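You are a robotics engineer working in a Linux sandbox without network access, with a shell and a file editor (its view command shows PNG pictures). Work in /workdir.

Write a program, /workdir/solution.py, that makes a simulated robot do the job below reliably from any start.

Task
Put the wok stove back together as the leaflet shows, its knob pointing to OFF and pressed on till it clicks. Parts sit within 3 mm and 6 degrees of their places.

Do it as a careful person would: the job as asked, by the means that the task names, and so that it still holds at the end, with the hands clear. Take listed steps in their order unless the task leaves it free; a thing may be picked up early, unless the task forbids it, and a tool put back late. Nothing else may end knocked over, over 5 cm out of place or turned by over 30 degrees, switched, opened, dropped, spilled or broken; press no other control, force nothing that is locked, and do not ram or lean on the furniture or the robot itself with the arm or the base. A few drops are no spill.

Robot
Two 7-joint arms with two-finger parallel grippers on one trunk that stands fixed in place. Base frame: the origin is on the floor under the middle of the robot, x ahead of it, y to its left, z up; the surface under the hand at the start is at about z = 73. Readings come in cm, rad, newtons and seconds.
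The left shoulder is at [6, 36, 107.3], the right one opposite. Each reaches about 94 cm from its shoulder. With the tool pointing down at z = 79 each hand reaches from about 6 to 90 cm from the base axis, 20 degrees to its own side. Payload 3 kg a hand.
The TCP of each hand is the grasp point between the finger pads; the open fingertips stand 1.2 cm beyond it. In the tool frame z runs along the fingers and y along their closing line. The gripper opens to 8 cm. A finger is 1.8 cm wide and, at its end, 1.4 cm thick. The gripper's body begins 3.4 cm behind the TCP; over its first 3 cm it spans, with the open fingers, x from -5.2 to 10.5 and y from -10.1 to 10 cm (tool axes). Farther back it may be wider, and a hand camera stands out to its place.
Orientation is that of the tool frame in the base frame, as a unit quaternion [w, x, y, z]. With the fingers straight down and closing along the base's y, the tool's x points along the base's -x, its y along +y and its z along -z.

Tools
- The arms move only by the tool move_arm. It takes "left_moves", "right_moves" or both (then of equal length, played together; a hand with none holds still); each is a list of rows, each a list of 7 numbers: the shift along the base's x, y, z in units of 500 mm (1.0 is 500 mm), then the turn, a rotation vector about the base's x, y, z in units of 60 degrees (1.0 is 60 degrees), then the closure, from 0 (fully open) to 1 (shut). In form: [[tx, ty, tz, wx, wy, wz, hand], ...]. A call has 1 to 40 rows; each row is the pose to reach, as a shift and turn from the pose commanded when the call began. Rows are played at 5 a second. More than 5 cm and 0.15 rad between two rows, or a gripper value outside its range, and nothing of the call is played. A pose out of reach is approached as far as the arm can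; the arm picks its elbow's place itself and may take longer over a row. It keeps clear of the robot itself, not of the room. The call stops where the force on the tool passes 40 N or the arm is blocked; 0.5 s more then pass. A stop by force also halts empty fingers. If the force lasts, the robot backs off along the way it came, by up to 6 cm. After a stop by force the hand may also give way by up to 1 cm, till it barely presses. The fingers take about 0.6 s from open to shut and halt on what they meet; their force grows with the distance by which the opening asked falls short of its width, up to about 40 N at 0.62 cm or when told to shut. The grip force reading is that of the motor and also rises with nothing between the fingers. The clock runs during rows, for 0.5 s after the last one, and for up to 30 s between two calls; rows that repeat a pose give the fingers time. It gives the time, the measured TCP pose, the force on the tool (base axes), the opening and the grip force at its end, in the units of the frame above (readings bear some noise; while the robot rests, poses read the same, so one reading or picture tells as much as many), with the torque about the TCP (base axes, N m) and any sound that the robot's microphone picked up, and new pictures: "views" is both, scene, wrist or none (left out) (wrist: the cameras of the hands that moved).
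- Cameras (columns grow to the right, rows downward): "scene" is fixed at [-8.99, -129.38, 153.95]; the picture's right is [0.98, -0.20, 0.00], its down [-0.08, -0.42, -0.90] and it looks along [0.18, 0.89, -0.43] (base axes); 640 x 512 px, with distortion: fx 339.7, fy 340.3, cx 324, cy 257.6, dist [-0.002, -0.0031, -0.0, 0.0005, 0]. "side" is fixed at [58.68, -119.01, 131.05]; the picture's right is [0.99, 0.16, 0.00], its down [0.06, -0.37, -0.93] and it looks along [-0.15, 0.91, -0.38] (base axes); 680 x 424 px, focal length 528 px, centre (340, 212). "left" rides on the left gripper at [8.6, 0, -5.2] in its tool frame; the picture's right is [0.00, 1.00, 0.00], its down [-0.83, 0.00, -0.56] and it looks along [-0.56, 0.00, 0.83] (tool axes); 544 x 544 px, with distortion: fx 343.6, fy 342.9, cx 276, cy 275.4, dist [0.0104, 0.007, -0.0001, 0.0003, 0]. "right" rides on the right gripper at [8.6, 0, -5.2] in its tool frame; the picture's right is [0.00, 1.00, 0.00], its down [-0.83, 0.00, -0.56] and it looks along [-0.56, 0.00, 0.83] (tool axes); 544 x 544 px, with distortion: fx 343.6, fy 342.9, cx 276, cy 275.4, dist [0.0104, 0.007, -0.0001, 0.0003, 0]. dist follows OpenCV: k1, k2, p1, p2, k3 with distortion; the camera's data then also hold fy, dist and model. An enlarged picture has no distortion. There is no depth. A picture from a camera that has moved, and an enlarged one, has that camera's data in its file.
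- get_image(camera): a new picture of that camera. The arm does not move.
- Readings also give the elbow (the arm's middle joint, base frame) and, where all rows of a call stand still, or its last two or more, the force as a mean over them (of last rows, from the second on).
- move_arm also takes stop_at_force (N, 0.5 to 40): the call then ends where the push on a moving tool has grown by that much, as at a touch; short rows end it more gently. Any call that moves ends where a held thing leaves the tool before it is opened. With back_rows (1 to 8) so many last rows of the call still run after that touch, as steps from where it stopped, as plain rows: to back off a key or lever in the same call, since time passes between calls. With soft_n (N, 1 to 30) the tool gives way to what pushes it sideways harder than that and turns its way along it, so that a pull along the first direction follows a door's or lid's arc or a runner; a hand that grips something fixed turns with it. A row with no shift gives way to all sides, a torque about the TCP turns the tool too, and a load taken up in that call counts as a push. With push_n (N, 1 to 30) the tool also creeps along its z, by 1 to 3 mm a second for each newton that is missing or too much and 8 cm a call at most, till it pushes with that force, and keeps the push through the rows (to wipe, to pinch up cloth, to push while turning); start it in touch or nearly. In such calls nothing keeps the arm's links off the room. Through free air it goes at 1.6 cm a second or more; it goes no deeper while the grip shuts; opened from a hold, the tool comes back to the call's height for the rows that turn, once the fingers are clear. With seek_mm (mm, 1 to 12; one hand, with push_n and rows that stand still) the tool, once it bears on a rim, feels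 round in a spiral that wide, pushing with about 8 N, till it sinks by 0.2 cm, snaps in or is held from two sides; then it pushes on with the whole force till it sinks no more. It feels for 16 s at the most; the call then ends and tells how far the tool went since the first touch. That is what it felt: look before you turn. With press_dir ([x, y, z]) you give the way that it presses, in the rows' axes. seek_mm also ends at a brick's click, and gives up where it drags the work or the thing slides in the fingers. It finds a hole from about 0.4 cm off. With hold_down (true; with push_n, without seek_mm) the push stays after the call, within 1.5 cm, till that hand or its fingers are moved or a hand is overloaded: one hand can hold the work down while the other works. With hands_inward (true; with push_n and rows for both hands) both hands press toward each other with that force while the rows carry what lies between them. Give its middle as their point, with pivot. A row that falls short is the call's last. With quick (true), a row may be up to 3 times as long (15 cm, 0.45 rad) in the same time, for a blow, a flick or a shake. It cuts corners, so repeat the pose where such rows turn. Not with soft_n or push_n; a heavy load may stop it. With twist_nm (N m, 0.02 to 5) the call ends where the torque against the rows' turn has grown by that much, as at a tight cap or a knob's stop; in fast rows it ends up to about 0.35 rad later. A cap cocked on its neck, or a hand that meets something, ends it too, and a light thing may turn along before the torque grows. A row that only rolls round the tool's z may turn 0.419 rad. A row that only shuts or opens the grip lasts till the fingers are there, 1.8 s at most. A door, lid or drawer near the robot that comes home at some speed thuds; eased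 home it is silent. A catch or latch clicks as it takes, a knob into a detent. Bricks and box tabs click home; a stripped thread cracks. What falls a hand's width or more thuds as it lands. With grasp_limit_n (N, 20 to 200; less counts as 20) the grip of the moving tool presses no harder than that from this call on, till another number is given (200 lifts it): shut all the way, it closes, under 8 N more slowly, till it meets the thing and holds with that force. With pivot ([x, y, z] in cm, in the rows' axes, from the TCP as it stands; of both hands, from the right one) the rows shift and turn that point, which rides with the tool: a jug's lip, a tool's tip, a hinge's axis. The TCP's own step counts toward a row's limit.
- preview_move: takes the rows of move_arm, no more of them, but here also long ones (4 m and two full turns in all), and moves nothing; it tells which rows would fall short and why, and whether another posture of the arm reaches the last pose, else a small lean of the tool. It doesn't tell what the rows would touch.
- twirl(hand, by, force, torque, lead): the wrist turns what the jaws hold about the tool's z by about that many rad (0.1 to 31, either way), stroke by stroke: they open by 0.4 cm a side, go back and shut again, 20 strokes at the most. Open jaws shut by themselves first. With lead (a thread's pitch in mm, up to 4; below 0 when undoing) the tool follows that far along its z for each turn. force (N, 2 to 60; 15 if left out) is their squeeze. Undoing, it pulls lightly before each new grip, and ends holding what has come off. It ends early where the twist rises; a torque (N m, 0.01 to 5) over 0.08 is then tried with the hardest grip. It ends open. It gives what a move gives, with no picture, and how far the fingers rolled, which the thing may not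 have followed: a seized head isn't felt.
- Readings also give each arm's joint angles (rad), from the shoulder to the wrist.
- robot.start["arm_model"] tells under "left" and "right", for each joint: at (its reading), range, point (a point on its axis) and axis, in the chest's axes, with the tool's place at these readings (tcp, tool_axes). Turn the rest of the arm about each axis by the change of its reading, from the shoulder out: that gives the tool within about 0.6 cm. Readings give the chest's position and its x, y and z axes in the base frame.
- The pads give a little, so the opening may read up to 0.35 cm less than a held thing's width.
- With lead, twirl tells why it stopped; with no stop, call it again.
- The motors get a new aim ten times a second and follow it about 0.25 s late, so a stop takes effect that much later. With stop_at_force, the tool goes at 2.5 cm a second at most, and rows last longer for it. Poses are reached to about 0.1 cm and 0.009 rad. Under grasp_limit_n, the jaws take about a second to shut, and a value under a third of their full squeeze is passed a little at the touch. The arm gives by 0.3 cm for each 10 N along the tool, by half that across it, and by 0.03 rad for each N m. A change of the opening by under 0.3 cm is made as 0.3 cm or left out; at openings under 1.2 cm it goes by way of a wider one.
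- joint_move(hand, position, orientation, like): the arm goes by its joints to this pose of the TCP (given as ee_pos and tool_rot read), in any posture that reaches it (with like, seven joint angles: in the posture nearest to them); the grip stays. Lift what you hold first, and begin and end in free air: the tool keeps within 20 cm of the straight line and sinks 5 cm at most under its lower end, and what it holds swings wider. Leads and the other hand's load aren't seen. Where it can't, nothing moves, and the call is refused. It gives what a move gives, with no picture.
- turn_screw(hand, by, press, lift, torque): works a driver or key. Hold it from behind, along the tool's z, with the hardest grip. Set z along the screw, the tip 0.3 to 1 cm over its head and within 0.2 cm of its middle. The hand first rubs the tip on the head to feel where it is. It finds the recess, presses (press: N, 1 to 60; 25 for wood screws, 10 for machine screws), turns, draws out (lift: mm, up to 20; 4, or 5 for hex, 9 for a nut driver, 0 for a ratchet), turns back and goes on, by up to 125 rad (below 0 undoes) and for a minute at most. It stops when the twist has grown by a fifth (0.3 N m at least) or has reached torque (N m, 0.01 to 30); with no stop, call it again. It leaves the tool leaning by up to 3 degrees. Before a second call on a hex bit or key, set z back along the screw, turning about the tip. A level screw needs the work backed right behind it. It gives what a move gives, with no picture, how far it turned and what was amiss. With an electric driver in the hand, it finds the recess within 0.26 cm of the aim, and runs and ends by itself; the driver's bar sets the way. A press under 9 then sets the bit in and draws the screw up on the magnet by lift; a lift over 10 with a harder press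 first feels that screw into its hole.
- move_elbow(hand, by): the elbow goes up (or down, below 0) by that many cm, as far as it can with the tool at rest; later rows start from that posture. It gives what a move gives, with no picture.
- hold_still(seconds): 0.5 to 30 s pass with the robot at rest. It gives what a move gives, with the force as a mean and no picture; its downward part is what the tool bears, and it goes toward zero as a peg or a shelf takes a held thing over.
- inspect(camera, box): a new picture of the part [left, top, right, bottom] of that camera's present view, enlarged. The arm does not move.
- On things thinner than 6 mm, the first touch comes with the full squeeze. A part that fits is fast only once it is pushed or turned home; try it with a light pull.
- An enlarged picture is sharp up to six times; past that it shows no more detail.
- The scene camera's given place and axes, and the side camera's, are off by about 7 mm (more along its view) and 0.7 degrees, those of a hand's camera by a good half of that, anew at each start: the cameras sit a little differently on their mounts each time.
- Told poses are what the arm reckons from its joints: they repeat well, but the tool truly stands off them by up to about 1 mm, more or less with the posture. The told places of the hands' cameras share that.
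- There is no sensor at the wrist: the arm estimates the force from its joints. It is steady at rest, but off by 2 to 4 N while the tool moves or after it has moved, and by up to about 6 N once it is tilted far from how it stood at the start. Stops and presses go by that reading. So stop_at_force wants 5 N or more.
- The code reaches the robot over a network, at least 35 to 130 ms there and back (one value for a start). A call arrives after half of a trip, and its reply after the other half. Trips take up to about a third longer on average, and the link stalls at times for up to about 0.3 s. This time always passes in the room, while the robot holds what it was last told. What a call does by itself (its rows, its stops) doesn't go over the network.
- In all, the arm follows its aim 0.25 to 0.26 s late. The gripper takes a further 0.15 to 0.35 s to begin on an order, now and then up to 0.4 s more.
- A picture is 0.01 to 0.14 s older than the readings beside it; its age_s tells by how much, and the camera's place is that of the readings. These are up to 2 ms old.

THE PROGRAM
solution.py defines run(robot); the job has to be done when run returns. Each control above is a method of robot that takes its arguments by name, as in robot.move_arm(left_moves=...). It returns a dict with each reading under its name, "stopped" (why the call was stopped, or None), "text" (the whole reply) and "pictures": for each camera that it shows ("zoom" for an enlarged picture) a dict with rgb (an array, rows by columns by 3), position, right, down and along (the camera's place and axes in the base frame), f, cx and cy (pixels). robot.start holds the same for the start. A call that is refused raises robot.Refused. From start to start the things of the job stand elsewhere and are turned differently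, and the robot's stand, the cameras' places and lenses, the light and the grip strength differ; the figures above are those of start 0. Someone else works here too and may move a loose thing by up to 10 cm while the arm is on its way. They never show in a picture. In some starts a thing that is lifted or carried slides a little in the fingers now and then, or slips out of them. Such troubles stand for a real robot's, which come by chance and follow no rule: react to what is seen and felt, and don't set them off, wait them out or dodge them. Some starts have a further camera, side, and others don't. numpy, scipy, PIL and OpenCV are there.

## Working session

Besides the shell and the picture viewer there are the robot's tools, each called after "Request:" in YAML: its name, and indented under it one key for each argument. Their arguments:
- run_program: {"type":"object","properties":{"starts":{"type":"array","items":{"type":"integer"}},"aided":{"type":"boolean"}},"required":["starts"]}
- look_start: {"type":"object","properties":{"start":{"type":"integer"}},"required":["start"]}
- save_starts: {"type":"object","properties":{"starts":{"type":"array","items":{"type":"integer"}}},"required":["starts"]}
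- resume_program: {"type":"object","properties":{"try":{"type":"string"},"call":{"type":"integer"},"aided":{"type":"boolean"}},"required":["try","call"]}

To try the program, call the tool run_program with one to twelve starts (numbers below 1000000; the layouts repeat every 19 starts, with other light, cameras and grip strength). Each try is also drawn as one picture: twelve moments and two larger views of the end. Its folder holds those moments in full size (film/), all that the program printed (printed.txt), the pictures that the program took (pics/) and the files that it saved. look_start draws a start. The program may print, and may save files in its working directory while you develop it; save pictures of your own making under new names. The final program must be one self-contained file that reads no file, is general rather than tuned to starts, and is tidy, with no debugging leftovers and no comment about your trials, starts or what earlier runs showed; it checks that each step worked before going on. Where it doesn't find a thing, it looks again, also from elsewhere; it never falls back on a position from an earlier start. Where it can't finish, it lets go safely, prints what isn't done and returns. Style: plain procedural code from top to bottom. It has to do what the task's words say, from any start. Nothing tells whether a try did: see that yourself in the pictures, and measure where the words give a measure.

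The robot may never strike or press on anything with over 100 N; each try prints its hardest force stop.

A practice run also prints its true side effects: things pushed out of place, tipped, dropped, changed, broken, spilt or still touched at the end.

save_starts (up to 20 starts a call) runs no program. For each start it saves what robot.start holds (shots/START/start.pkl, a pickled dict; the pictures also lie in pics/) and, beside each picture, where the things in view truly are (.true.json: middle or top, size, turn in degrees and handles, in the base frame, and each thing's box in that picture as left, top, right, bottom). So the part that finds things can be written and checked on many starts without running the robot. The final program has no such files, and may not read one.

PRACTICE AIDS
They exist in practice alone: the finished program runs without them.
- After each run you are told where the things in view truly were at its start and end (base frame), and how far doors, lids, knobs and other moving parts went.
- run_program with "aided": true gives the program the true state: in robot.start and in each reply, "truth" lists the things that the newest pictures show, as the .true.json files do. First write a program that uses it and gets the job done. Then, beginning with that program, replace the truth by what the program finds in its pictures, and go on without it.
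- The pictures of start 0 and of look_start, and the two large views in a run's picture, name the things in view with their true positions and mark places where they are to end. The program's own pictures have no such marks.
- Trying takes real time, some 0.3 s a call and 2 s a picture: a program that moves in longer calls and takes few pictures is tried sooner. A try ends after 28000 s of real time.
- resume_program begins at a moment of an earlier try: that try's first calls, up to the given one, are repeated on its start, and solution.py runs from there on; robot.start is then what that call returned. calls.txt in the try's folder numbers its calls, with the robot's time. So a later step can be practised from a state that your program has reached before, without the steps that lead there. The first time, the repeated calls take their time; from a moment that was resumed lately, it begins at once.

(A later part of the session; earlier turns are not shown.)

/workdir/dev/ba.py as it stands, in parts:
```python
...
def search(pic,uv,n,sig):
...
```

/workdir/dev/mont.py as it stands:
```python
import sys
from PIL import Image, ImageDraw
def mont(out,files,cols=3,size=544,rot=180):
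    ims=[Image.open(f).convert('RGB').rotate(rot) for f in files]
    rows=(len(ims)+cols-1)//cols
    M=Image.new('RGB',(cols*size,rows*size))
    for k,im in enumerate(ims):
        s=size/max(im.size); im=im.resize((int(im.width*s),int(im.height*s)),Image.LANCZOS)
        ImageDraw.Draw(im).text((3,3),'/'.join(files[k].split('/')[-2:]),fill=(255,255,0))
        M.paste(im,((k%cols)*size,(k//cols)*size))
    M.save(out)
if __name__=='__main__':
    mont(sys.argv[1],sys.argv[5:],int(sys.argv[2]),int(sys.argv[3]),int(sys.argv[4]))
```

Request:
run_program:
  starts: [39,40,41,43,44,45]

```text
start 39: the program ran to its end; ended at 609 s after 389 calls; force stops 0; side effects: none; picture: runs/016_start39/film.png
truly, at the start (base frame, cm): drip pan middle [79.8, 38.3, 75.0], turned -118.0 degrees; burner base middle [82.8, -17.5, 76.5], turned -90.0 degrees; flame ring middle [82.8, -30.5, 74.9], turned -90.0 degrees; ring cap middle [68.8, -30.5, 74.9], turned -90.0 degrees; burner crown middle [71.3, -17.5, 75.5], turned -90.0 degrees; centre cap middle [52.3, 2.2, 73.8], turned 167.0 degrees; wok support middle [63.6, 39.0, 78.8], turned 0.0 degrees; wok support middle [63.6, 33.5, 78.8], turned 0.0 degrees; wok support middle [63.6, 28.0, 78.8], turned 0.0 degrees; wok support middle [63.6, 22.5, 78.8], turned 0.0 degrees; gas knob middle [59.2, -33.0, 75.4], turned 15.0 degrees; wok stove middle [72.9, 3.0, 78.6], turned -90.0 degrees; blue draining board middle [72.3, 3.0, 74.5], turned -90.0 degrees
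truly, at the end (base frame, cm): drip pan middle [74.2, 3.0, 82.0], turned -122.0 degrees; burner base middle [74.1, 3.0, 83.6], turned -90.0 degrees; flame ring middle [74.0, 3.0, 84.3], turned -90.0 degrees; ring cap middle [74.1, 3.0, 85.0], turned -90.0 degrees; burner crown middle [74.1, 3.0, 85.5], turned -90.0 degrees; centre cap middle [74.1, 3.0, 86.9], turned 168.0 degrees; wok support middle [80.5, -3.4, 85.8], turned -45.0 degrees; wok support middle [67.7, 9.4, 85.8], turned 135.0 degrees; wok support middle [67.8, -3.4, 85.8], turned -135.0 degrees; wok support middle [80.4, 9.4, 85.8], turned 45.0 degrees; gas knob middle [61.1, 3.0, 82.5], turned -90.0 degrees
 support left cost 0.9 yaw -0 lean 0 [-0.  0.  7.] reach 21.0 (0.0s)
[307 484s]   measure wok support [0.85] OK [64.92 28.01 74.23] t0.0 h-0.0 moved [ 0.02 -0.02  0.  ] 0.0deg
[311 490s] PICKED wok support 1.0
[315 498s]   measure wok support [0.74] OK [67.19 -4.13 84.07] t0.5 h-134.6 moved [0.13 0.1  0.03] 0.5deg
[316 498s]   stove 0.83 [74.19  3.05 81.23] t0.1 h0.3 moved [-0.03  0.05  0.  ]
[322 507s] lower short 0.05 off [-0.01  0.01  0.05] yaw -135 reach 7.9
[327 514s]   measure wok support [0.73] OK [67.03 -4.19 81.08] t0.2 h-134.6 moved [ 0.01  0.   -0.  ] 0.0deg
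[327 514s] SEATED wok support [-0.02  0.02 -0.14] t0.2 h0.2
[327 514s] plan wok support left cost 2.1 yaw -180 lean 0 [-0.  0.  7.] reach 21.5 (0.1s)
[330 519s]   measure wok support [0.87] OK [64.92 33.53 74.23] t0.0 h0.0 moved [ 0.07 -0.06 -0.  ] 0.0deg
[330 519s] plan wok support left cost 1.8 yaw -180 lean 0 [0. 0. 7.] reach 21.5 (0.0s)
[333 522s]   measure wok support [0.9] OK [64.91 33.5  74.23] t0.0 h0.1 moved [-0.   -0.03 -0.  ] 0.0deg
[337 529s] PICKED wok support 1.0
[341 537s]   measure wok support [0.84] OK [67.2  10.14 83.97] t0.2 h135.9 moved [ 0.25 -0.13 -0.03] 0.0deg
[342 537s]   stove 0.72 [74.21  3.02 81.23] t0.1 h0.0 moved [ 0.03 -0.03  0.  ]
[348 546s] lower short -0.07 off [-0.02 -0.03 -0.07] yaw -45 reach 14.8
[353 552s]   measure wok support [0.7, 0.7] OK [67.09 10.23 81.17] t0.1 h134.8 moved [ 0.05 -0.01  0.  ] 0.0deg
[353 552s] SEATED wok support [-0.06 -0.06 -0.07] t0.0 h-0.2
[353 552s] plan gas knob right cost 1.4 yaw 105 lean 0 [0.  0.  1.9] reach 26.1 (0.7s)
[357 563s]   measure gas knob [0.84] OK [ 59.2  -32.91  74.18] t0.5 h-165.0 moved [-0.13  0.09  0.11] 0.7deg
[357 563s] plan gas knob right cost 0.7 yaw 105 lean 0 [-0.   0.   1.9] reach 26.2 (0.4s)
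[360 567s]   measure gas knob [0.81] OK [ 59.19 -32.91  74.21] t0.5 h-165.0 moved [-0.   -0.    0.02] 0.1deg
[364 574s] PICKED gas knob 3.72
[367 580s]   measure gas knob [0.77] NO [61.31  3.06 83.66] t0.2 h90.1 moved [ 0.09  0.01 -0.01] 0.1deg
[368 580s]   stove 0.60 [74.11  3.08 81.23] t0.1 h0.4 moved [-0.1   0.06 -0.  ]
[381 596s] SOUND heard snap
[382 596s] press [0.01 0.05 0.01][-4.   1.  20.5] [-0.05  0.04 -0.09][-3.5  1.9 19.1] [-0.05  0.04 -0.08][1.1 2.9 1. ] 8
[382 596s] lower short -0.08 off [ 0.05  0.05 -0.08] yaw 0 reach 13.0
[387 602s]   measure gas knob [0.84] OK [61.12  3.04 81.23] t0.4 h90.8 moved [ 0.06  0.   -0.  ] 0.4deg
[387 602s] SEATED gas knob [ 0.05 -0.01 -0.1 ] t0.4 h0.4
[389 608s] cpu 44

start 40: the program ran to its end; ended at 575 s after 396 calls; force stops 0; side effects: none; picture: runs/016_start40/film.png
truly, at the start (base frame, cm): drip pan middle [72.4, 22.4, 75.0], turned 85.0 degrees; burner base middle [77.8, -22.5, 76.5], turned -90.0 degrees; flame ring middle [77.8, -35.5, 74.9], turned -90.0 degrees; ring cap middle [62.6, -39.6, 74.9], turned -85.0 degrees; burner crown middle [66.3, -22.5, 75.5], turned -90.0 degrees; centre cap middle [48.9, -21.0, 74.0], turned -147.0 degrees; wok support middle [58.6, 34.0, 78.8], turned 0.0 degrees; wok support middle [58.6, 28.5, 78.8], turned 0.0 degrees; wok support middle [58.6, 23.0, 78.8], turned 0.0 degrees; wok support middle [58.6, 17.5, 78.8], turned 0.0 degrees; gas knob middle [48.2, -31.4, 74.2], turned 57.0 degrees; wok stove middle [67.9, -2.0, 78.6], turned -90.0 degrees; blue draining board middle [67.3, -2.0, 74.5], turned -90.0 degrees
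truly, at the end (base frame, cm): drip pan middle [69.1, -2.0, 82.0], turned 85.0 degrees; burner base middle [69.1, -2.0, 83.6], turned -83.0 degrees; flame ring middle [69.1, -1.9, 84.3], turned -78.0 degrees; ring cap middle [69.1, -1.9, 85.0], turned -86.0 degrees; burner crown middle [69.1, -2.0, 85.5], turned -89.0 degrees; centre cap middle [69.2, -1.9, 86.9], turned -147.0 degrees; wok support middle [75.5, -8.3, 85.8], turned -45.0 degrees; wok support middle [62.7, -8.4, 85.8], turned -135.0 degrees; wok support middle [62.7, 4.4, 85.8], turned 134.0 degrees; wok support middle [75.4, 4.4, 85.8], turned 45.0 degrees; gas knob middle [56.1, -2.0, 82.5], turned -90.0 degrees
ost 0.9 yaw -1 lean 0 [0. 0. 7.] reach 26.1 (0.0s)
[316 443s]   measure wok support [0.92] OK [59.64 28.43 74.17] t0.0 h-0.5 moved [-0.06 -0.02 -0.  ] 0.0deg
[320 450s] PICKED wok support 1.0
[324 457s]   measure wok support [0.78] OK [61.56 -9.18 83.86] t2.1 h-135.9 moved [ 0.01 -0.06 -0.05] 1.8deg
[325 457s]   stove 0.81 [69.12 -2.17 81.17] t0.2 h-0.5 moved [ 0.28 -0.18  0.  ]
[331 466s] lower short -0.03 off [-0.13 -0.05 -0.03] yaw -135 reach 8.6
[336 473s]   measure wok support [0.82] OK [61.72 -9.44 81.03] t0.2 h-135.4 moved [-0.1  -0.13 -0.  ] 0.0deg
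[336 473s] SEATED wok support [ 0.17 -0.   -0.11] t0.3 h0.0
[336 473s] plan wok support left cost 1.5 yaw -180 lean 0 [ 0. -0.  7.] reach 25.1 (0.1s)
[339 478s]   measure wok support [0.88] OK [59.73 22.85 74.17] t0.0 h-0.5 moved [-0.01 -0.12 -0.  ] 0.0deg
[339 478s] plan wok support left cost 1.2 yaw -181 lean 0 [-0.  0.  7.] reach 25.1 (0.1s)
[342 481s]   measure wok support [0.84] OK [59.67 22.89 74.17] t0.0 h-0.6 moved [-0.06  0.04 -0.  ] 0.0deg
[346 488s] PICKED wok support 1.0
[350 495s]   measure wok support [0.77] OK [61.88  5.04 83.97] t0.9 h135.2 moved [-0.08 -0.09  0.04] 1.0deg
[351 495s]   stove 0.79 [69.   -2.12 81.17] t0.2 h-0.3 moved [-0.11  0.05  0.  ]
[357 504s] lower short 0.04 off [ 0.02 -0.04  0.04] yaw -46 reach 16.3
[362 510s]   measure wok support [0.79] OK [61.84  5.19 81.06] t0.2 h133.6 moved [ 0.   -0.01  0.  ] 0.0deg
[362 510s] SEATED wok support [ 0.03 -0.04 -0.13] t0.2 h-1.1
[362 510s] plan gas knob right cost 6.8 yaw -13 lean 40 [0.  0.  2.2] reach 22.3 (4.0s)
[366 522s]   measure gas knob [0.82] OK [ 48.46 -31.55  72.91] t1.4 h-122.7 moved [ 0.14 -0.04 -0.09] 1.3deg
[366 522s] plan gas knob right cost 7.3 yaw -13 lean 30 [-0.    0.    2.69] reach 26.6 (4.3s)
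[369 530s]   measure gas knob [0.91] OK [ 48.37 -31.51  73.05] t0.3 h-122.7 moved [-0.09  0.04  0.14] 1.1deg
[373 537s] PICKED gas knob 3.64
[377 546s]   measure gas knob [0.95] OK [56.   -2.05 83.5 ] t0.4 h89.4 moved [-0.03  0.    0.  ] 0.2deg
[378 546s]   stove 0.72 [69.01 -2.09 81.17] t0.2 h-0.0 moved [0.01 0.03 0.  ]
[387 558s] SOUND heard snap
[388 559s] press [ 0.01 -0.    0.13][-2.6  1.  14.8] [-0.03 -0.02  0.06][-2.4 -1.6 16.9] [-0.02 -0.02  0.06][-3.6  0.7  1.5] 5
[388 559s] lower short 0.06 off [-0.03  0.01  0.06] yaw 200 reach 28.1
[393 565s]   measure gas knob [0.94] OK [56.02 -2.09 81.29] t0.1 h89.9 moved [ 0.01  0.02 -0.02] 0.4deg
[393 565s] SEATED gas knob [-0.   -0.01  0.04] t0.2 h-0.1
[396 575s] cpu 45

start 41: the program ran to its end; ended at 537 s after 356 calls; force stops 0; side effects: none; picture: runs/016_start41/film.png
truly, at the start (base frame, cm): drip pan middle [82.8, 24.6, 75.0], turned -32.0 degrees; burner base middle [77.8, -22.5, 76.5], turned -90.0 degrees; flame ring middle [75.2, -37.0, 74.9], turned -26.0 degrees; ring cap middle [59.8, -43.4, 74.5], turned -19.0 degrees; burner crown middle [67.5, -21.7, 75.5], turned 74.0 degrees; centre cap middle [48.9, -8.7, 74.0], turned 120.0 degrees; wok support middle [58.6, 34.0, 78.8], turned 0.0 degrees; wok support middle [58.6, 28.5, 78.8], turned 0.0 degrees; wok support middle [58.6, 23.0, 78.8], turned 0.0 degrees; wok support middle [58.6, 17.5, 78.8], turned 0.0 degrees; gas knob middle [53.3, -29.0, 75.4], turned 5.0 degrees; wok stove middle [67.9, -2.0, 78.6], turned -90.0 degrees; blue draining board middle [67.3, -2.0, 74.5], turned -90.0 degrees
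truly, at the end (base frame, cm): drip pan middle [69.1, -1.9, 82.0], turned -32.0 degrees; burner base middle [69.1, -2.0, 83.6], turned -91.0 degrees; flame ring middle [69.0, -2.0, 84.3], turned -26.0 degrees; ring cap middle [69.1, -2.0, 85.0], turned -20.0 degrees; burner crown middle [69.1, -2.0, 85.5], turned 75.0 degrees; centre cap middle [69.1, -2.1, 86.9], turned 136.0 degrees; wok support middle [75.5, -8.3, 85.8], turned -45.0 degrees; wok support middle [62.8, -8.3, 85.8], turned -135.0 degrees; wok support middle [62.7, 4.4, 85.8], turned 135.0 degrees; wok support middle [75.5, 4.3, 85.8], turned 45.0 degrees; gas knob middle [56.1, -2.0, 82.5], turned -90.0 degrees
t left cost 0.9 yaw 0 lean 0 [0. 0. 7.] reach 26.0 (0.0s)
[274 413s]   measure wok support [0.89] OK [59.89 28.48 74.17] t0.0 h0.4 moved [ 0.03  0.   -0.  ] 0.0deg
[278 420s] PICKED wok support 1.0
[282 428s]   measure wok support [0.82] OK [62.09 -9.23 83.96] t0.5 h-134.2 moved [ 0.06  0.11 -0.01] 0.4deg
[283 428s]   stove 0.79 [69.08 -1.86 81.17] t0.1 h0.5 moved [-0.15  0.2  -0.  ]
[289 437s] lower short -0.04 off [ 0.04  0.05 -0.04] yaw -135 reach 8.8
[294 443s]   measure wok support [0.81] OK [61.9  -9.2  81.05] t0.4 h-134.6 moved [ 0.03 -0.06  0.  ] 0.0deg
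[294 443s] SEATED wok support [ 0.07  0.03 -0.14] t0.3 h-0.2
[294 443s] plan wok support left cost 1.5 yaw -180 lean 0 [0. 0. 7.] reach 24.9 (0.1s)
[297 448s]   measure wok support [0.88] OK [59.83 23.06 74.17] t0.0 h0.4 moved [-0.03  0.05 -0.  ] 0.0deg
[297 448s] plan wok support left cost 1.2 yaw -180 lean 0 [0. 0. 7.] reach 25.0 (0.1s)
[300 452s]   measure wok support [0.84] OK [59.81 23.1  74.17] t0.0 h0.2 moved [-0.02  0.04 -0.  ] 0.0deg
[304 458s] PICKED wok support 1.0
[308 466s]   measure wok support [0.84] OK [61.99  5.15 83.96] t0.8 h135.4 moved [ 0.18 -0.16  0.02] 0.6deg
[309 466s]   stove 0.68 [69.19 -1.99 81.17] t0.1 h0.4 moved [ 0.11 -0.13  0.  ]
[315 475s] lower short 0.01 off [-0.03 -0.01  0.01] yaw -45 reach 16.8
[320 482s]   measure wok support [0.67, 0.67] OK [61.98  5.1  81.07] t0.4 h135.6 moved [ 0.02 -0.1  -0.  ] 0.1deg
[320 482s] SEATED wok support [-0.09  0.02 -0.1 ] t0.3 h0.3
[320 482s] plan gas knob right cost 1.3 yaw 95 lean 0 [0.  0.  1.9] reach 31.5 (0.7s)
[324 491s]   measure gas knob [0.89] OK [ 53.25 -29.05  74.18] t0.3 h-175.4 moved [-0.03  0.1  -0.01] 0.4deg
[324 491s] plan gas knob right cost 0.6 yaw 95 lean 0 [-0.   0.   1.9] reach 31.5 (0.5s)
[327 496s]   measure gas knob [0.83] OK [ 53.26 -29.05  74.2 ] t0.3 h-175.4 moved [ 0.01 -0.    0.02] 0.1deg
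[331 503s] PICKED gas knob 3.72
[334 508s]   measure gas knob [0.79] NO [56.32 -2.08 83.59] t0.4 h90.6 moved [ 0.11  0.   -0.  ] 0.3deg
[335 508s]   stove 0.54 [69.24 -2.22 81.17] t0.1 h-0.2 moved [ 0.05 -0.23  0.  ]
[348 524s] SOUND heard snap
[349 525s] press [-0.07  0.05  0.05][-8.2 -0.1 20.8] [-0.12  0.08 -0.05][-10.8  -0.4  23.7] [-0.11  0.08 -0.04][-4.4 -0.6  2.1] 8
[349 525s] lower short -0.04 off [ 0.08  0.1  -0.04] yaw -0 reach 20.0
[354 531s]   measure gas knob [0.89] OK [56.13 -2.11 81.27] t0.3 h90.1 moved [ 0.01 -0.03  0.03] 0.2deg
[354 531s] SEATED gas knob [ 0.05  0.1  -0.02] t0.4 h0.3
[356 537s] cpu 39

start 43: the program ran to its end; ended at 389 s after 270 calls; force stops 0; side effects: st crown is still touched; picture: runs/016_start43/film.png
truly, at the start (base frame, cm): drip pan middle [82.8, 34.3, 75.0], turned -15.0 degrees; burner base middle [87.8, -17.5, 76.5], turned -90.0 degrees; flame ring middle [87.8, -30.5, 74.9], turned -90.0 degrees; ring cap middle [71.7, -38.0, 74.6], turned -89.0 degrees; burner crown middle [78.4, -14.8, 75.5], turned 89.0 degrees; centre cap middle [58.9, 5.4, 74.0], turned -60.0 degrees; wok support middle [68.6, 39.0, 78.8], turned 0.0 degrees; wok support middle [68.6, 33.5, 78.8], turned 0.0 degrees; wok support middle [68.6, 28.0, 78.8], turned 0.0 degrees; wok support middle [68.6, 22.5, 78.8], turned 0.0 degrees; gas knob middle [62.4, -25.2, 75.4], turned 91.0 degrees; wok stove middle [77.9, 3.0, 78.6], turned -90.0 degrees; blue draining board middle [77.3, 3.0, 74.5], turned -90.0 degrees
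truly, at the end (base frame, cm): drip pan middle [79.1, 3.0, 82.0], turned -11.0 degrees; burner base middle [79.1, 3.0, 83.6], turned -90.0 degrees; flame ring middle [78.6, 3.7, 84.7], turned -59.0 degrees; ring cap middle [78.5, 3.8, 85.4], turned -61.0 degrees; burner crown middle [39.5, -42.0, 106.2], turned -17.0 degrees; centre cap middle [58.9, 5.4, 74.0], turned -60.0 degrees; wok support middle [68.6, 39.0, 78.8], turned 0.0 degrees; wok support middle [68.6, 33.5, 78.8], turned 0.0 degrees; wok support middle [68.6, 28.0, 78.8], turned 0.0 degrees; wok support middle [68.6, 22.5, 78.8], turned 0.0 degrees; gas knob middle [62.4, -25.2, 75.4], turned 91.0 degrees
  0.02 -0.  ]
[153 253s] lower short -0.02 off [ 0.03 -0.02 -0.02] yaw 121 reach 2.1
[158 259s]   measure ring cap [0.61, 0.61] OK [79.09  3.03 84.32] t0.1 h32.6 moved [ 0.11 -0.07  0.1 ] 0.1deg
[158 259s] SEATED ring cap [ 0.08 -0.04 -0.02] t0.1 h32.2
[158 259s] plan burner crown right cost 3.6 yaw 105 lean 20 [-0.    0.    3.12] reach 4.2 (0.4s)
[161 263s]   measure burner crown [0.79] OK [ 78.42 -14.85  74.25] t0.1 h0.3 moved [-0.09 -0.13  0.12] 0.2deg
[161 263s] plan burner crown right cost 3.5 yaw 105 lean 20 [-0.   -0.    3.12] reach 4.3 (0.4s)
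[164 267s]   measure burner crown [0.87] OK [ 78.41 -14.87  74.27] t0.1 h0.5 moved [-0.01 -0.01  0.02] 0.2deg
[168 274s] PICKED burner crown 3.92
[171 278s]   measure burner crown [0.93] OK [78.96  3.08 87.01] t0.1 h-58.9 moved [-0.   -0.02 -0.02] 0.2deg
[172 278s]   stove 0.78 [79.02  2.96 81.24] t0.0 h0.2 moved [ 0.01 -0.11  0.  ]
[178 288s] STOP stopped in row 16 (right hand): the force on the tool changed by as much as was asked; the commanded pose now lies on the row's line, as far along as the tool got {'right': [-0.4, 0.8, -0.5]}
[193 302s] press [-0.02  0.04  0.34][-2.6  1.5 23.8] [-0.01  0.05  0.34][-6.4  0.6 25.4] [-0.   -0.01  0.48][-0.4  3.4  1.7] 15
[193 302s] lower short 0.48 off [0.02 0.   0.48] yaw 46 reach 4.2
[197 306s]   measure burner crown [0.94] OK [79.1   2.92 87.03] t0.6 h-58.8 moved [ 0.01 -0.02 -0.03] 0.7deg
[198 306s]   stove 0.80 [79.06  2.94 81.24] t0.0 h0.2 moved [ 0.04 -0.02  0.  ]
[218 329s] press [0.   0.05 0.32][-3.8  1.  28.9] [0.   0.06 0.31][-5.1  0.5 31.7] [0.06 0.05 0.47][-1.   1.8  0.8] 14
[218 329s] lower short 0.47 off [-0.01  0.09  0.47] yaw 46 reach 4.3
[222 333s]   measure burner crown [0.93] OK [79.12  2.95 87.04] t0.4 h-58.9 moved [-0.04 -0.    0.01] 0.5deg
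[223 333s]   stove 0.80 [79.03  2.94 81.24] t0.0 h0.2 moved [-0.03  0.01  0.  ]
[243 356s] press [-0.    0.01  0.35][-3.9  0.2 27.7] [-0.01  0.02  0.35][-5.2 -0.4 30.5] [0.01 0.04 0.46][-0.3  0.7  0.5] 14
[243 356s] lower short 0.46 off [-0.03  0.04  0.46] yaw 46 reach 4.5
[247 360s]   measure burner crown [0.92] OK [79.1   2.95 87.05] t0.2 h-58.8 moved [-0.01  0.02  0.03] 0.1deg
[248 360s]   stove 0.78 [79.03  2.97 81.24] t0.0 h0.2 moved [0.   0.03 0.  ]
[266 380s] press [0.   0.02 0.35][-3.5 -2.5 29.6] [-0.02  0.01  0.34][-0.1 -0.7 32.1] [ 0.02 -0.01  0.48][0.1 0.2 2.2] 14
[266 380s] lower short 0.48 off [0.03 0.02 0.48] yaw 46 reach 4.5
Not done: the burner crown would not go into its seat
[270 389s] cpu 33

start 44: the program ran to its end; ended at 644 s after 422 calls; force stops 0; side effects: none; picture: runs/016_start44/film.png
truly, at the start (base frame, cm): drip pan middle [86.8, 32.9, 75.0], turned 107.0 degrees; burner base middle [82.8, -17.5, 76.5], turned -90.0 degrees; flame ring middle [82.8, -30.5, 74.9], turned -90.0 degrees; ring cap middle [68.8, -30.5, 74.9], turned -90.0 degrees; burner crown middle [73.4, -15.3, 75.5], turned 25.0 degrees; centre cap middle [51.5, -17.3, 73.8], turned -69.0 degrees; wok support middle [63.6, 39.0, 78.8], turned 0.0 degrees; wok support middle [63.6, 33.5, 78.8], turned 0.0 degrees; wok support middle [63.6, 28.0, 78.8], turned 0.0 degrees; wok support middle [63.6, 22.5, 78.8], turned 0.0 degrees; gas knob middle [53.3, -26.4, 74.8], turned 58.0 degrees; wok stove middle [72.9, 3.0, 78.6], turned -90.0 degrees; blue draining board middle [72.3, 3.0, 74.5], turned -90.0 degrees
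truly, at the end (base frame, cm): drip pan middle [74.1, 3.0, 82.0], turned 109.0 degrees; burner base middle [74.2, 3.0, 83.6], turned -90.0 degrees; flame ring middle [74.1, 3.0, 84.3], turned -89.0 degrees; ring cap middle [74.1, 3.0, 85.0], turned -90.0 degrees; burner crown middle [74.1, 3.0, 85.5], turned 26.0 degrees; centre cap middle [74.1, 3.0, 86.9], turned -69.0 degrees; wok support middle [80.5, -3.4, 85.8], turned -45.0 degrees; wok support middle [67.8, 9.4, 85.8], turned 135.0 degrees; wok support middle [67.8, -3.3, 85.8], turned -135.0 degrees; wok support middle [80.5, 9.3, 85.8], turned 45.0 degrees; gas knob middle [61.1, 3.0, 82.6], turned -89.0 degrees
CKED wok support 0.99
[342 520s]   measure wok support [0.77] OK [67.23 -4.06 84.06] t0.8 h-134.8 moved [ 0.21  0.12 -0.02] 0.7deg
[343 520s]   stove 0.86 [74.23  3.09 81.22] t0.1 h0.2 moved [ 0.04  0.07 -0.  ]
[349 530s] lower short -0.00 off [ 0.02  0.03 -0.  ] yaw -135 reach 7.7
[354 537s]   measure wok support [0.77] OK [67.05 -4.26 81.13] t0.3 h-134.9 moved [ 0.01 -0.07 -0.  ] 0.0deg
[354 537s] SEATED wok support [ 0.08  0.08 -0.1 ] t0.2 h-0.1
[354 537s] plan wok support left cost 2.1 yaw -180 lean 0 [0. 0. 7.] reach 21.5 (0.1s)
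[357 542s]   measure wok support [0.89] OK [64.94 33.52 74.22] t0.0 h-0.0 moved [ 0.1   0.07 -0.  ] 0.0deg
[357 542s] plan wok support left cost 1.8 yaw -180 lean 0 [0. 0. 7.] reach 21.4 (0.0s)
[360 546s]   measure wok support [0.84] OK [64.93 33.54 74.22] t0.0 h-0.3 moved [-0.01  0.02 -0.  ] 0.0deg
[364 553s] PICKED wok support 0.99
[368 560s]   measure wok support [0.77] OK [67.28 10.25 83.94] t0.2 h135.0 moved [ 0.26 -0.09 -0.06] 0.3deg
[369 560s]   stove 0.65 [74.23  3.02 81.22] t0.1 h0.0 moved [-0.01 -0.07  0.  ]
[375 569s] lower short -0.04 off [-0.01 -0.04 -0.04] yaw -45 reach 14.7
[380 576s]   measure wok support [0.72] OK [67.06 10.2  81.06] t0.2 h135.2 moved [ 0.   -0.05  0.  ] 0.0deg
[380 576s] SEATED wok support [-0.06 -0.01 -0.15] t0.1 h0.1
[380 576s] plan gas knob right cost 1.6 yaw -33 lean 0 [0.  0.  1.9] reach 35.6 (0.8s)
[384 586s]   measure gas knob [0.86] OK [ 53.73 -26.5   73.7 ] t22.1 h-121.6 moved [-0.16  0.09  0.05] 0.3deg
[384 586s] plan gas knob right cost 1.4 yaw -33 lean 0 [-0.   0.   1.9] reach 35.8 (0.6s)
[387 592s]   measure gas knob [0.86] OK [ 53.76 -26.46  73.68] t22.2 h-121.6 moved [ 0.03  0.03 -0.02] 0.2deg
[391 599s] PICKED gas knob 3.72
[395 609s]   measure gas knob [0.85] OK [61.18  3.   83.69] t1.2 h91.0 moved [-0.07 -0.12  0.01] 1.0deg
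[396 609s]   stove 0.76 [74.18  2.96 81.22] t0.1 h-0.1 moved [-0.04 -0.07  0.  ]
[399 614s] STOP stopped in row 9 (right hand): the force on the tool changed by as much as was asked; the commanded pose now lies on the row's line, as far along as the tool got {'right': [1.6, 0.5, 0.1]}
[414 629s] press [-0.03 -0.01  0.08][-6.2 -3.1 14.8] [-0.03 -0.01  0.08][-6.9 -3.7 16.7] [-0.03 -0.01  0.1 ][-3.1 -1.8 -1.8] 15
[414 629s] lower short 0.10 off [-0.    0.03  0.1 ] yaw 179 reach 13.4
[419 635s]   measure gas knob [0.8] OK [61.15  2.96 81.44] t0.4 h90.3 moved [-0.1  -0.03  0.02] 0.7deg
[419 635s] SEATED gas knob [-0.01  0.03  0.12] t0.4 h0.4
[422 644s] cpu 47

start 45: the program ran to its end; ended at 653 s after 441 calls; force stops 0; side effects: none; picture: runs/016_start45/film.png
truly, at the start (base frame, cm): drip pan middle [81.6, 40.1, 75.0], turned 118.0 degrees; burner base middle [82.8, -17.5, 76.5], turned -90.0 degrees; flame ring middle [82.8, -30.5, 74.9], turned -90.0 degrees; ring cap middle [68.8, -30.5, 74.9], turned -90.0 degrees; burner crown middle [71.3, -17.5, 75.5], turned -90.0 degrees; centre cap middle [50.1, -16.6, 73.8], turned -161.0 degrees; wok support middle [63.6, 39.0, 78.8], turned 0.0 degrees; wok support middle [63.6, 33.5, 78.8], turned 0.0 degrees; wok support middle [63.6, 28.0, 78.8], turned 0.0 degrees; wok support middle [63.6, 22.5, 78.8], turned 0.0 degrees; gas knob middle [56.3, -26.0, 75.4], turned 23.0 degrees; wok stove middle [72.9, 3.0, 78.6], turned -90.0 degrees; blue draining board middle [72.3, 3.0, 74.5], turned -90.0 degrees
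truly, at the end (base frame, cm): drip pan middle [74.1, 3.0, 82.0], turned 119.0 degrees; burner base middle [74.1, 3.0, 83.6], turned -90.0 degrees; flame ring middle [74.1, 3.0, 84.3], turned -90.0 degrees; ring cap middle [74.1, 3.0, 85.0], turned -90.0 degrees; burner crown middle [74.1, 3.0, 85.5], turned -93.0 degrees; centre cap middle [74.1, 3.0, 86.9], turned -161.0 degrees; wok support middle [67.7, 9.4, 85.8], turned 134.0 degrees; wok support middle [80.5, -3.3, 85.8], turned -45.0 degrees; wok support middle [67.8, -3.3, 85.8], turned -135.0 degrees; wok support middle [80.5, 9.4, 85.8], turned 45.0 degrees; gas knob middle [61.1, 3.0, 82.5], turned -90.0 degrees
 wok support left cost 0.9 yaw -0 lean 0 [-0.  0.  7.] reach 21.2 (0.0s)
[359 529s]   measure wok support [0.89] OK [64.71 28.09 74.26] t0.0 h-0.0 moved [ 0. -0.  0.] 0.0deg
[363 536s] PICKED wok support 1.01
[367 543s]   measure wok support [0.81] OK [66.62 -4.35 84.02] t0.3 h-134.7 moved [-0.17 -0.09 -0.02] 0.3deg
[368 543s]   stove 0.84 [74.03  3.09 81.26] t0.1 h0.1 moved [0.   0.07 0.  ]
[374 552s] lower short -0.02 off [ 0.01  0.05 -0.02] yaw -135 reach 7.7
[379 558s]   measure wok support [0.8] OK [66.82 -4.14 81.09] t0.0 h-134.8 moved [-0.03 -0.01  0.  ] 0.0deg
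[379 558s] SEATED wok support [ 0.01 -0.01 -0.16] t0.0 h0.1
[379 558s] plan wok support left cost 2.3 yaw -180 lean 0 [-0.  0.  7.] reach 21.7 (0.1s)
[382 564s]   measure wok support [0.87] OK [64.7  39.06 74.26] t0.0 h0.1 moved [ 0.03  0.   -0.  ] 0.0deg
[382 564s] plan wok support left cost 2.0 yaw -180 lean 0 [0. 0. 7.] reach 21.6 (0.0s)
[385 567s]   measure wok support [0.83] OK [64.68 39.05 74.26] t0.0 h-0.2 moved [-0.03 -0.01 -0.  ] 0.0deg
[389 574s] PICKED wok support 1.01
[393 581s]   measure wok support [0.76] OK [66.68 10.34 83.98] t0.3 h135.7 moved [-0.09  0.09 -0.02] 0.5deg
[394 581s]   stove 0.66 [74.05  3.04 81.26] t0.1 h0.0 moved [ 0.02 -0.05  0.  ]
[400 590s] lower short -0.00 off [-0.03 -0.03 -0.  ] yaw -46 reach 14.7
[405 597s]   measure wok support [0.66, 0.66] OK [66.87 10.26 81.14] t0.2 h134.2 moved [-0.02  0.04  0.  ] 0.0deg
[405 597s] SEATED wok support [-0.02 -0.03 -0.11] t0.2 h-0.8
[405 597s] plan gas knob right cost 1.5 yaw 113 lean 0 [0.  0.  1.9] reach 28.2 (0.8s)
[409 608s]   measure gas knob [0.9] OK [ 56.3  -25.89  74.18] t0.4 h-156.8 moved [-0.02  0.11 -0.03] 0.5deg
[409 608s] plan gas knob right cost 0.8 yaw 113 lean 0 [0.  0.  1.9] reach 28.1 (0.4s)
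[412 612s]   measure gas knob [0.87] OK [ 56.3  -25.89  74.2 ] t0.5 h-156.4 moved [-0.   -0.    0.02] 0.1deg
[416 619s] PICKED gas knob 3.71
[420 626s]   measure gas knob [0.81] NO [61.09  2.99 83.68] t0.4 h90.3 moved [ 0.04 -0.01  0.03] 0.1deg
[421 626s]   stove 0.54 [74.09  3.1  81.26] t0.1 h0.5 moved [0.05 0.06 0.  ]
[433 640s] SOUND heard snap
[434 641s] press [ 0.02  0.03 -0.01][-1.1  1.1 13.7] [-0.04  0.01 -0.11][-2.9 -1.1 16.1] [-0.03  0.01 -0.11][ 1.3  3.4 -0.5] 7
[434 641s] lower short -0.11 off [ 0.01  0.01 -0.11] yaw 0 reach 13.2
[439 647s]   measure gas knob [0.9] OK [61.11  3.   81.27] t0.4 h90.3 moved [0.05 0.11 0.03] 0.1deg
[439 647s] SEATED gas knob [ 0.02 -0.01 -0.08] t0.4 h-0.2
[441 653s] cpu 45
```

```bash
cd /workdir; cat > dev/odd.py <<'E'
import sys,glob,re,numpy as np
for d in sorted(glob.glob('/workdir/runs/%s*'%sys.argv[1])):
    L=open(d+'/printed.txt').read().split('\n'); s=int(d.split('start')[1]); print('==',d[14:],'layout',s%19,L[-2][:40] if len(L)>1 else '')
    started=False; nos=0
    for l in L:
        if ' plan ' in l: started=True
        show=False
        if not l.startswith('['): show=bool(l.strip())
        elif any(k in l for k in('STOP','FAILED','NOT SEATED','None')): show=True
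        elif 'SOUND' in l: show='snap' not in l
        elif started and 'survey' in l: show=True
        elif started and ' measure ' in l:
            m=np.array(re.search(r'moved \[(.*?)\]',l).group(1).split(),float); deg=float(re.search(r'([\d.]+)deg',l).group(1))
            show=' NO ' in l or np.linalg.norm(m)>0.7 or deg>3
        elif ' stove ' in l: show=float(l.split('stove ')[1][:4])<0.56
        elif 'lower short' in l: show=abs(float(l.split('short ')[1].split()[0]))>0.15
        elif ' plan ' in l: show=float(l.split('cost ')[1].split()[0])>9
        if show: print('  ',l.replace('stopped in row','row').replace('the force on the tool changed by as much as was asked; the commanded pose now lies on the row\'s line, as far along as the tool got','force')[:190])
    if not any('snap' in l for l in L): print('   !! no snap')
E
python3 dev/odd.py 016; sed -n '/plan flame/,/SEATED ring cap/p' runs/016_start43/printed.txt | cut -c1-170;  python3 dev/mont.py /tmp/a.png 4 400 0 runs/016_start43/d1[2-9]*.jpg
```

```text
== 016_start39 layout 1 [389 608s] cpu 44
   [220 338s] plan wok support right cost 11.6 yaw 184 lean 40 [ 0.  -0.   8.7] reach 1.5 (0.1s)
   [225 352s]   measure wok support [0.29, 0.35] NO [ 93.63 -16.47  72.99] t0.0 h1.0 moved [ 1.15 -0.14 -0.  ] 0.0deg
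   [225 352s] PICK FAILED wok support None
   [225 352s] survey (80, -12, 170, -35)
   [228 355s]   measure wok support [0.29, 0.38] NO [68.63 -9.43 74.23] t0.0 h-1.5 moved [1.31 0.62 0.  ] 0.0deg
   [228 355s] survey (66, -22, 0, -15)
   [232 363s]   measure wok support [0.09, 0.14] NO [97.12 -5.   73.02] t0.0 h4.8 moved [ 1.02 -0.64 -0.  ] 0.0deg
   [233 363s] plan wok support right cost 11.9 yaw 184 lean 40 [0.  0.  8.7] reach 1.5 (0.1s)
   [237 373s]   measure wok support [0.28, 0.4] NO [ 93.62 -16.44  73.02] t0.0 h0.2 moved [ 1.14 -0.14 -0.  ] 0.0deg
   [237 373s] PICK FAILED wok support None
   [237 373s] survey (80, -12, 170, -35)
   [240 376s]   measure wok support [0.1, 0.13] NO [94.35 -5.72 73.02] t0.0 h2.2 moved [-1.07 -0.45 -0.  ] 0.0deg
   [240 376s] survey (66, -22, 0, -15)
   [244 384s]   measure wok support [0.09, 0.14] NO [95.18 -5.62 73.02] t0.0 h1.3 moved [-0.92 -1.27  0.  ] 0.0deg
   [244 384s] survey (80, 12, -170, -35)
   [367 580s]   measure gas knob [0.77] NO [61.31  3.06 83.66] t0.2 h90.1 moved [ 0.09  0.01 -0.01] 0.1deg
== 016_start40 layout 2 [396 575s] cpu 45
   [101 159s]   stove 0.53 [69.2  -2.01 81.17] t0.2 h0.3 moved [0.26 0.08 0.  ]
== 016_start41 layout 3 [356 537s] cpu 39
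   [334 508s]   measure gas knob [0.79] NO [56.32 -2.08 83.59] t0.4 h90.6 moved [ 0.11  0.   -0.  ] 0.3deg
   [335 508s]   stove 0.54 [69.24 -2.22 81.17] t0.1 h-0.2 moved [ 0.05 -0.23  0.  ]
== 016_start43 layout 5 [270 389s] cpu 33
   [178 288s] STOP row 16 (right hand): force {'right': [-0.4, 0.8, -0.5]}
   [193 302s] lower short 0.48 off [0.02 0.   0.48] yaw 46 reach 4.2
   [218 329s] lower short 0.47 off [-0.01  0.09  0.47] yaw 46 reach 4.3
   [243 356s] lower short 0.46 off [-0.03  0.04  0.46] yaw 46 reach 4.5
   [266 380s] lower short 0.48 off [0.03 0.02 0.48] yaw 46 reach 4.5
   Not done: the burner crown would not go into its seat
   !! no snap
== 016_start44 layout 6 [422 644s] cpu 47
   [67 112s]   measure drip pan [0.06, 0.1] NO [85.34 31.2  74.02] t5.0 h-0.6 moved [-1.63 -1.7  -0.14] 4.9deg
   [67 112s] PICK FAILED drip pan None
   [67 112s] survey (72, 45, -60, -15)
   [114 189s] STOP row 8 (right hand): force {'right': [1.5, 2.0, -1.9]}
   [253 380s] plan wok support right cost 12.4 yaw 185 lean 40 [-0.   0.   8.7] reach 1.4 (0.1s)
   [257 390s]   measure wok support [0.31, 0.28] NO [ 92.75 -16.37  73.07] t0.0 h-4.4 moved [ 0.08  0.11 -0.  ] 0.0deg
   [257 390s] PICK FAILED wok support None
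   [257 390s] survey (80, -12, 170, -35)
   [260 393s]   measure wok support [0.15, 0.16] NO [91.99 -6.23 73.01] t0.0 h-0.2 moved [-1.03 -0.28  0.  ] 0.0deg
   [261 393s]   measure wok support [0.45, 0.45] NO [ 71.82 -10.78  74.21] t0.0 h-0.7 moved [ 0.75 -0.73 -0.  ] 0.0deg
   [262 393s]   measure wok support [0.43, 0.48] NO [ 74.9  -10.78  74.21] t0.0 h-0.7 moved [ 1.29 -0.73  0.  ] 0.0deg
   [263 393s]   measure wok support [0.13, 0.11] NO [ 90.04 -43.93  73.01] t0.0 h0.7 moved [ 0.09 -0.03  0.  ] 0.0deg
   [263 393s] survey (66, -22, 0, -15)
   [267 403s]   measure wok support [0.18, 0.18] NO [ 92.19 -36.55  73.01] t0.0 h-7.3 moved [ 2.01  0.26 -0.  ] 0.0deg
   [268 403s]   measure wok support [0.25, 0.14] NO [97.47 -4.87 73.01] t0.0 h10.8 moved [1.83 0.4  0.  ] 0.0deg
   [269 403s]   measure wok support [0.32, 0.29] NO [ 92.51 -32.58  73.01] t0.0 h-10.6 moved [ 0.05 -0.12  0.  ] 0.0deg
   [270 403s]   measure wok support [0.17, 0.23] NO [ 77.57 -10.84  74.21] t0.0 h1.4 moved [ 1.2   1.06 -0.  ] 0.0deg
   [270 403s] survey (80, 12, -170, -35)
   [322 487s] STOP row 7 (left hand): force {'left': [1.7, -2.3, -1.1]}
   [323 492s] STOP row 5 (left hand): it sank and bears again, or is held from two sides; the commanded pose is now the measured one {'left': [0.5, -0.9, -0.1]}
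   061, -1.047]
   the left tool went since the first touch: [0.13, 0.08, -1.78]
   chest position: [-0.0, 0.02, 107.29]
   chest axes: [[1.0, 0.0, 0.0], [0.0, 1.0, 0.0], [0.0, 0.0, 1.0]]
   row 5 (left hand): it sank and bears again, or is held from two sides; the commanded pose is now the measured one
   [399 614s] STOP row 9 (right hand): force {'right': [1.6, 0.5, 0.1]}
   !! no snap
== 016_start45 layout 7 [441 653s] cpu 45
   [164 254s] PICK FAILED burner crown None
   [167 258s]   measure burner crown [0.02, 0.09] NO [ 69.25 -20.03  75.19] t50.9 h-6.3 moved [-2.05 -2.56  0.95] 50.8deg
   [167 258s] PICK FAILED burner crown None
   [167 258s] survey (66, -22, 0, -15)
   [171 262s]   measure wok support [0.06, 0.15] NO [96.23 -5.19 73.06] t0.0 h5.9 moved [ 0.59 -1.09  0.  ] 0.0deg
   [172 262s]   measure wok support [0.49, 0.51] OK [ 92.94 -16.22  73.06] t0.0 h4.4 moved [0.94 0.19 0.  ] 0.0deg
   [237 348s] plan wok support right cost 14.3 yaw 184 lean 40 [-0.   0.   8.7] reach 1.1 (0.1s)
   [241 357s]   measure wok support [0.3, 0.44] NO [ 94.1  -16.36  73.06] t0.0 h-4.2 moved [ 1.16 -0.14 -0.  ] 0.0deg
   [241 357s] PICK FAILED wok support None
   [241 357s] survey (80, -12, 170, -35)
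   [244 360s]   measure wok support [0.39, 0.4] NO [62.64 -9.31 74.26] t0.0 h-1.0 moved [-0.78  0.74  0.  ] 0.0deg
   [245 360s]   measure wok support [0.41, 0.39] NO [ 69.23 -10.27  74.26] t0.0 h-1.0 moved [-0.13 -0.22  0.  ] 0.0deg
   [246 360s]   measure wok support [0.11, 0.13] NO [94.46 -5.79 73.06] t0.0 h0.2 moved [-0.96 -0.52  0.  ] 0.0deg
   [247 360s]   measure wok support [0.13, 0.13] NO [ 90.17 -43.91  73.06] t0.0 h-0.2 moved [-0.19 -0.01  0.  ] 0.0deg
   [247 360s] survey (66, -22, 0, -15)
   [251 370s]   measure wok support [0.06, 0.14] NO [95.97 -5.24 73.06] t0.0 h5.3 moved [ 0.32 -1.14  0.  ] 0.0deg
   [252 370s]   measure wok support [0.28, 0.3] NO [ 92.24 -32.41  73.06] t0.0 h-10.9 moved [ 1.06 -0.41 -0.  ] 0.0deg
   [252 370s] survey (80, 12, -170, -35)
   [278 416s] STOP row 9 (left hand): force {'left': [0.2, -0.9, 2.2]}
   [293 430s] lower short -0.29 off [-0.11 -0.07 -0.29] yaw -45 reach 2.2
   [298 436s] NOT SEATED wok support [-0.05  0.01 -0.32] t0.3 h0.0
   [420 626s]   measure gas knob [0.81] NO [61.09  2.99 83.68] t0.4 h90.3 moved [ 0.04 -0.01  0.03] 0.1deg
   [421 626s]   stove 0.54 [74.09  3.1  81.26] t0.1 h0.5 moved [0.05 0.06 0.  ]
[111 190s] plan flame ring right cost 2.6 yaw 90 lean 0 [-4.34  0.    1.92] reach 2.1 (0.1s)
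[114 195s]   measure flame ring [0.65, 0.65] OK [ 87.81 -30.47  74.25] t0.2 h0.0 moved [-0.08 -0.02  0.07] 0.1deg
[114 195s] plan flame ring right cost 2.2 yaw 90 lean 0 [-4.34  0.    1.92] reach 2.2 (0.1s)
[117 199s]   measure flame ring [0.71, 0.7] OK [ 87.82 -30.49  74.27] t0.3 h-0.5 moved [ 0.01 -0.01  0.02] 0.2deg
[121 206s] PICKED flame ring 1.65
[124 211s]   measure flame ring [0.69, 0.69] OK [78.95  2.91 85.21] t0.6 h28.6 moved [ 0.01  0.   -0.01] 0.5deg
[125 211s]   stove 0.72 [79.02  3.05 81.24] t0.0 h0.3 moved [0.03 0.12 0.  ]
[128 216s] lower short 0.03 off [0.01 0.04 0.03] yaw 120 reach 2.3
[133 222s]   measure flame ring [0.69, 0.69] OK [79.02  3.15 83.64] t0.4 h29.0 moved [0.   0.02 0.07] 0.3deg
[133 222s] SEATED flame ring [-0.    0.1  -0.01] t0.4 h28.7
[133 222s] plan ring cap right cost 4.3 yaw 91 lean 0 [-4.19  0.    1.6 ] reach 17.3 (0.8s)
[136 228s]   measure ring cap [0.74] OK [ 71.7  -37.88  74.01] t15.7 h0.8 moved [-0.1  -0.03  0.13] 0.1deg
[136 228s] plan ring cap right cost 4.0 yaw 91 lean 0 [-4.19 -0.    1.6 ] reach 17.4 (0.6s)
[139 233s]   measure ring cap [0.72] OK [ 71.71 -37.86  74.02] t15.9 h1.4 moved [0.   0.02 0.01] 0.3deg
[143 240s] PICKED ring cap 2.38
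[146 245s]   measure ring cap [0.75] OK [78.88  3.09 86.03] t0.2 h32.4 moved [-0.06  0.05 -0.04] 0.3deg
[147 245s]   stove 0.68 [79.    3.07 81.24] t0.0 h0.3 moved [-0.02  0.02 -0.  ]
[153 253s] lower short -0.02 off [ 0.03 -0.02 -0.02] yaw 121 reach 2.1
[158 259s]   measure ring cap [0.61, 0.61] OK [79.09  3.03 84.32] t0.1 h32.6 moved [ 0.11 -0.07  0.1 ] 0.1deg
[158 259s] SEATED ring cap [ 0.08 -0.04 -0.02] t0.1 h32.2
```

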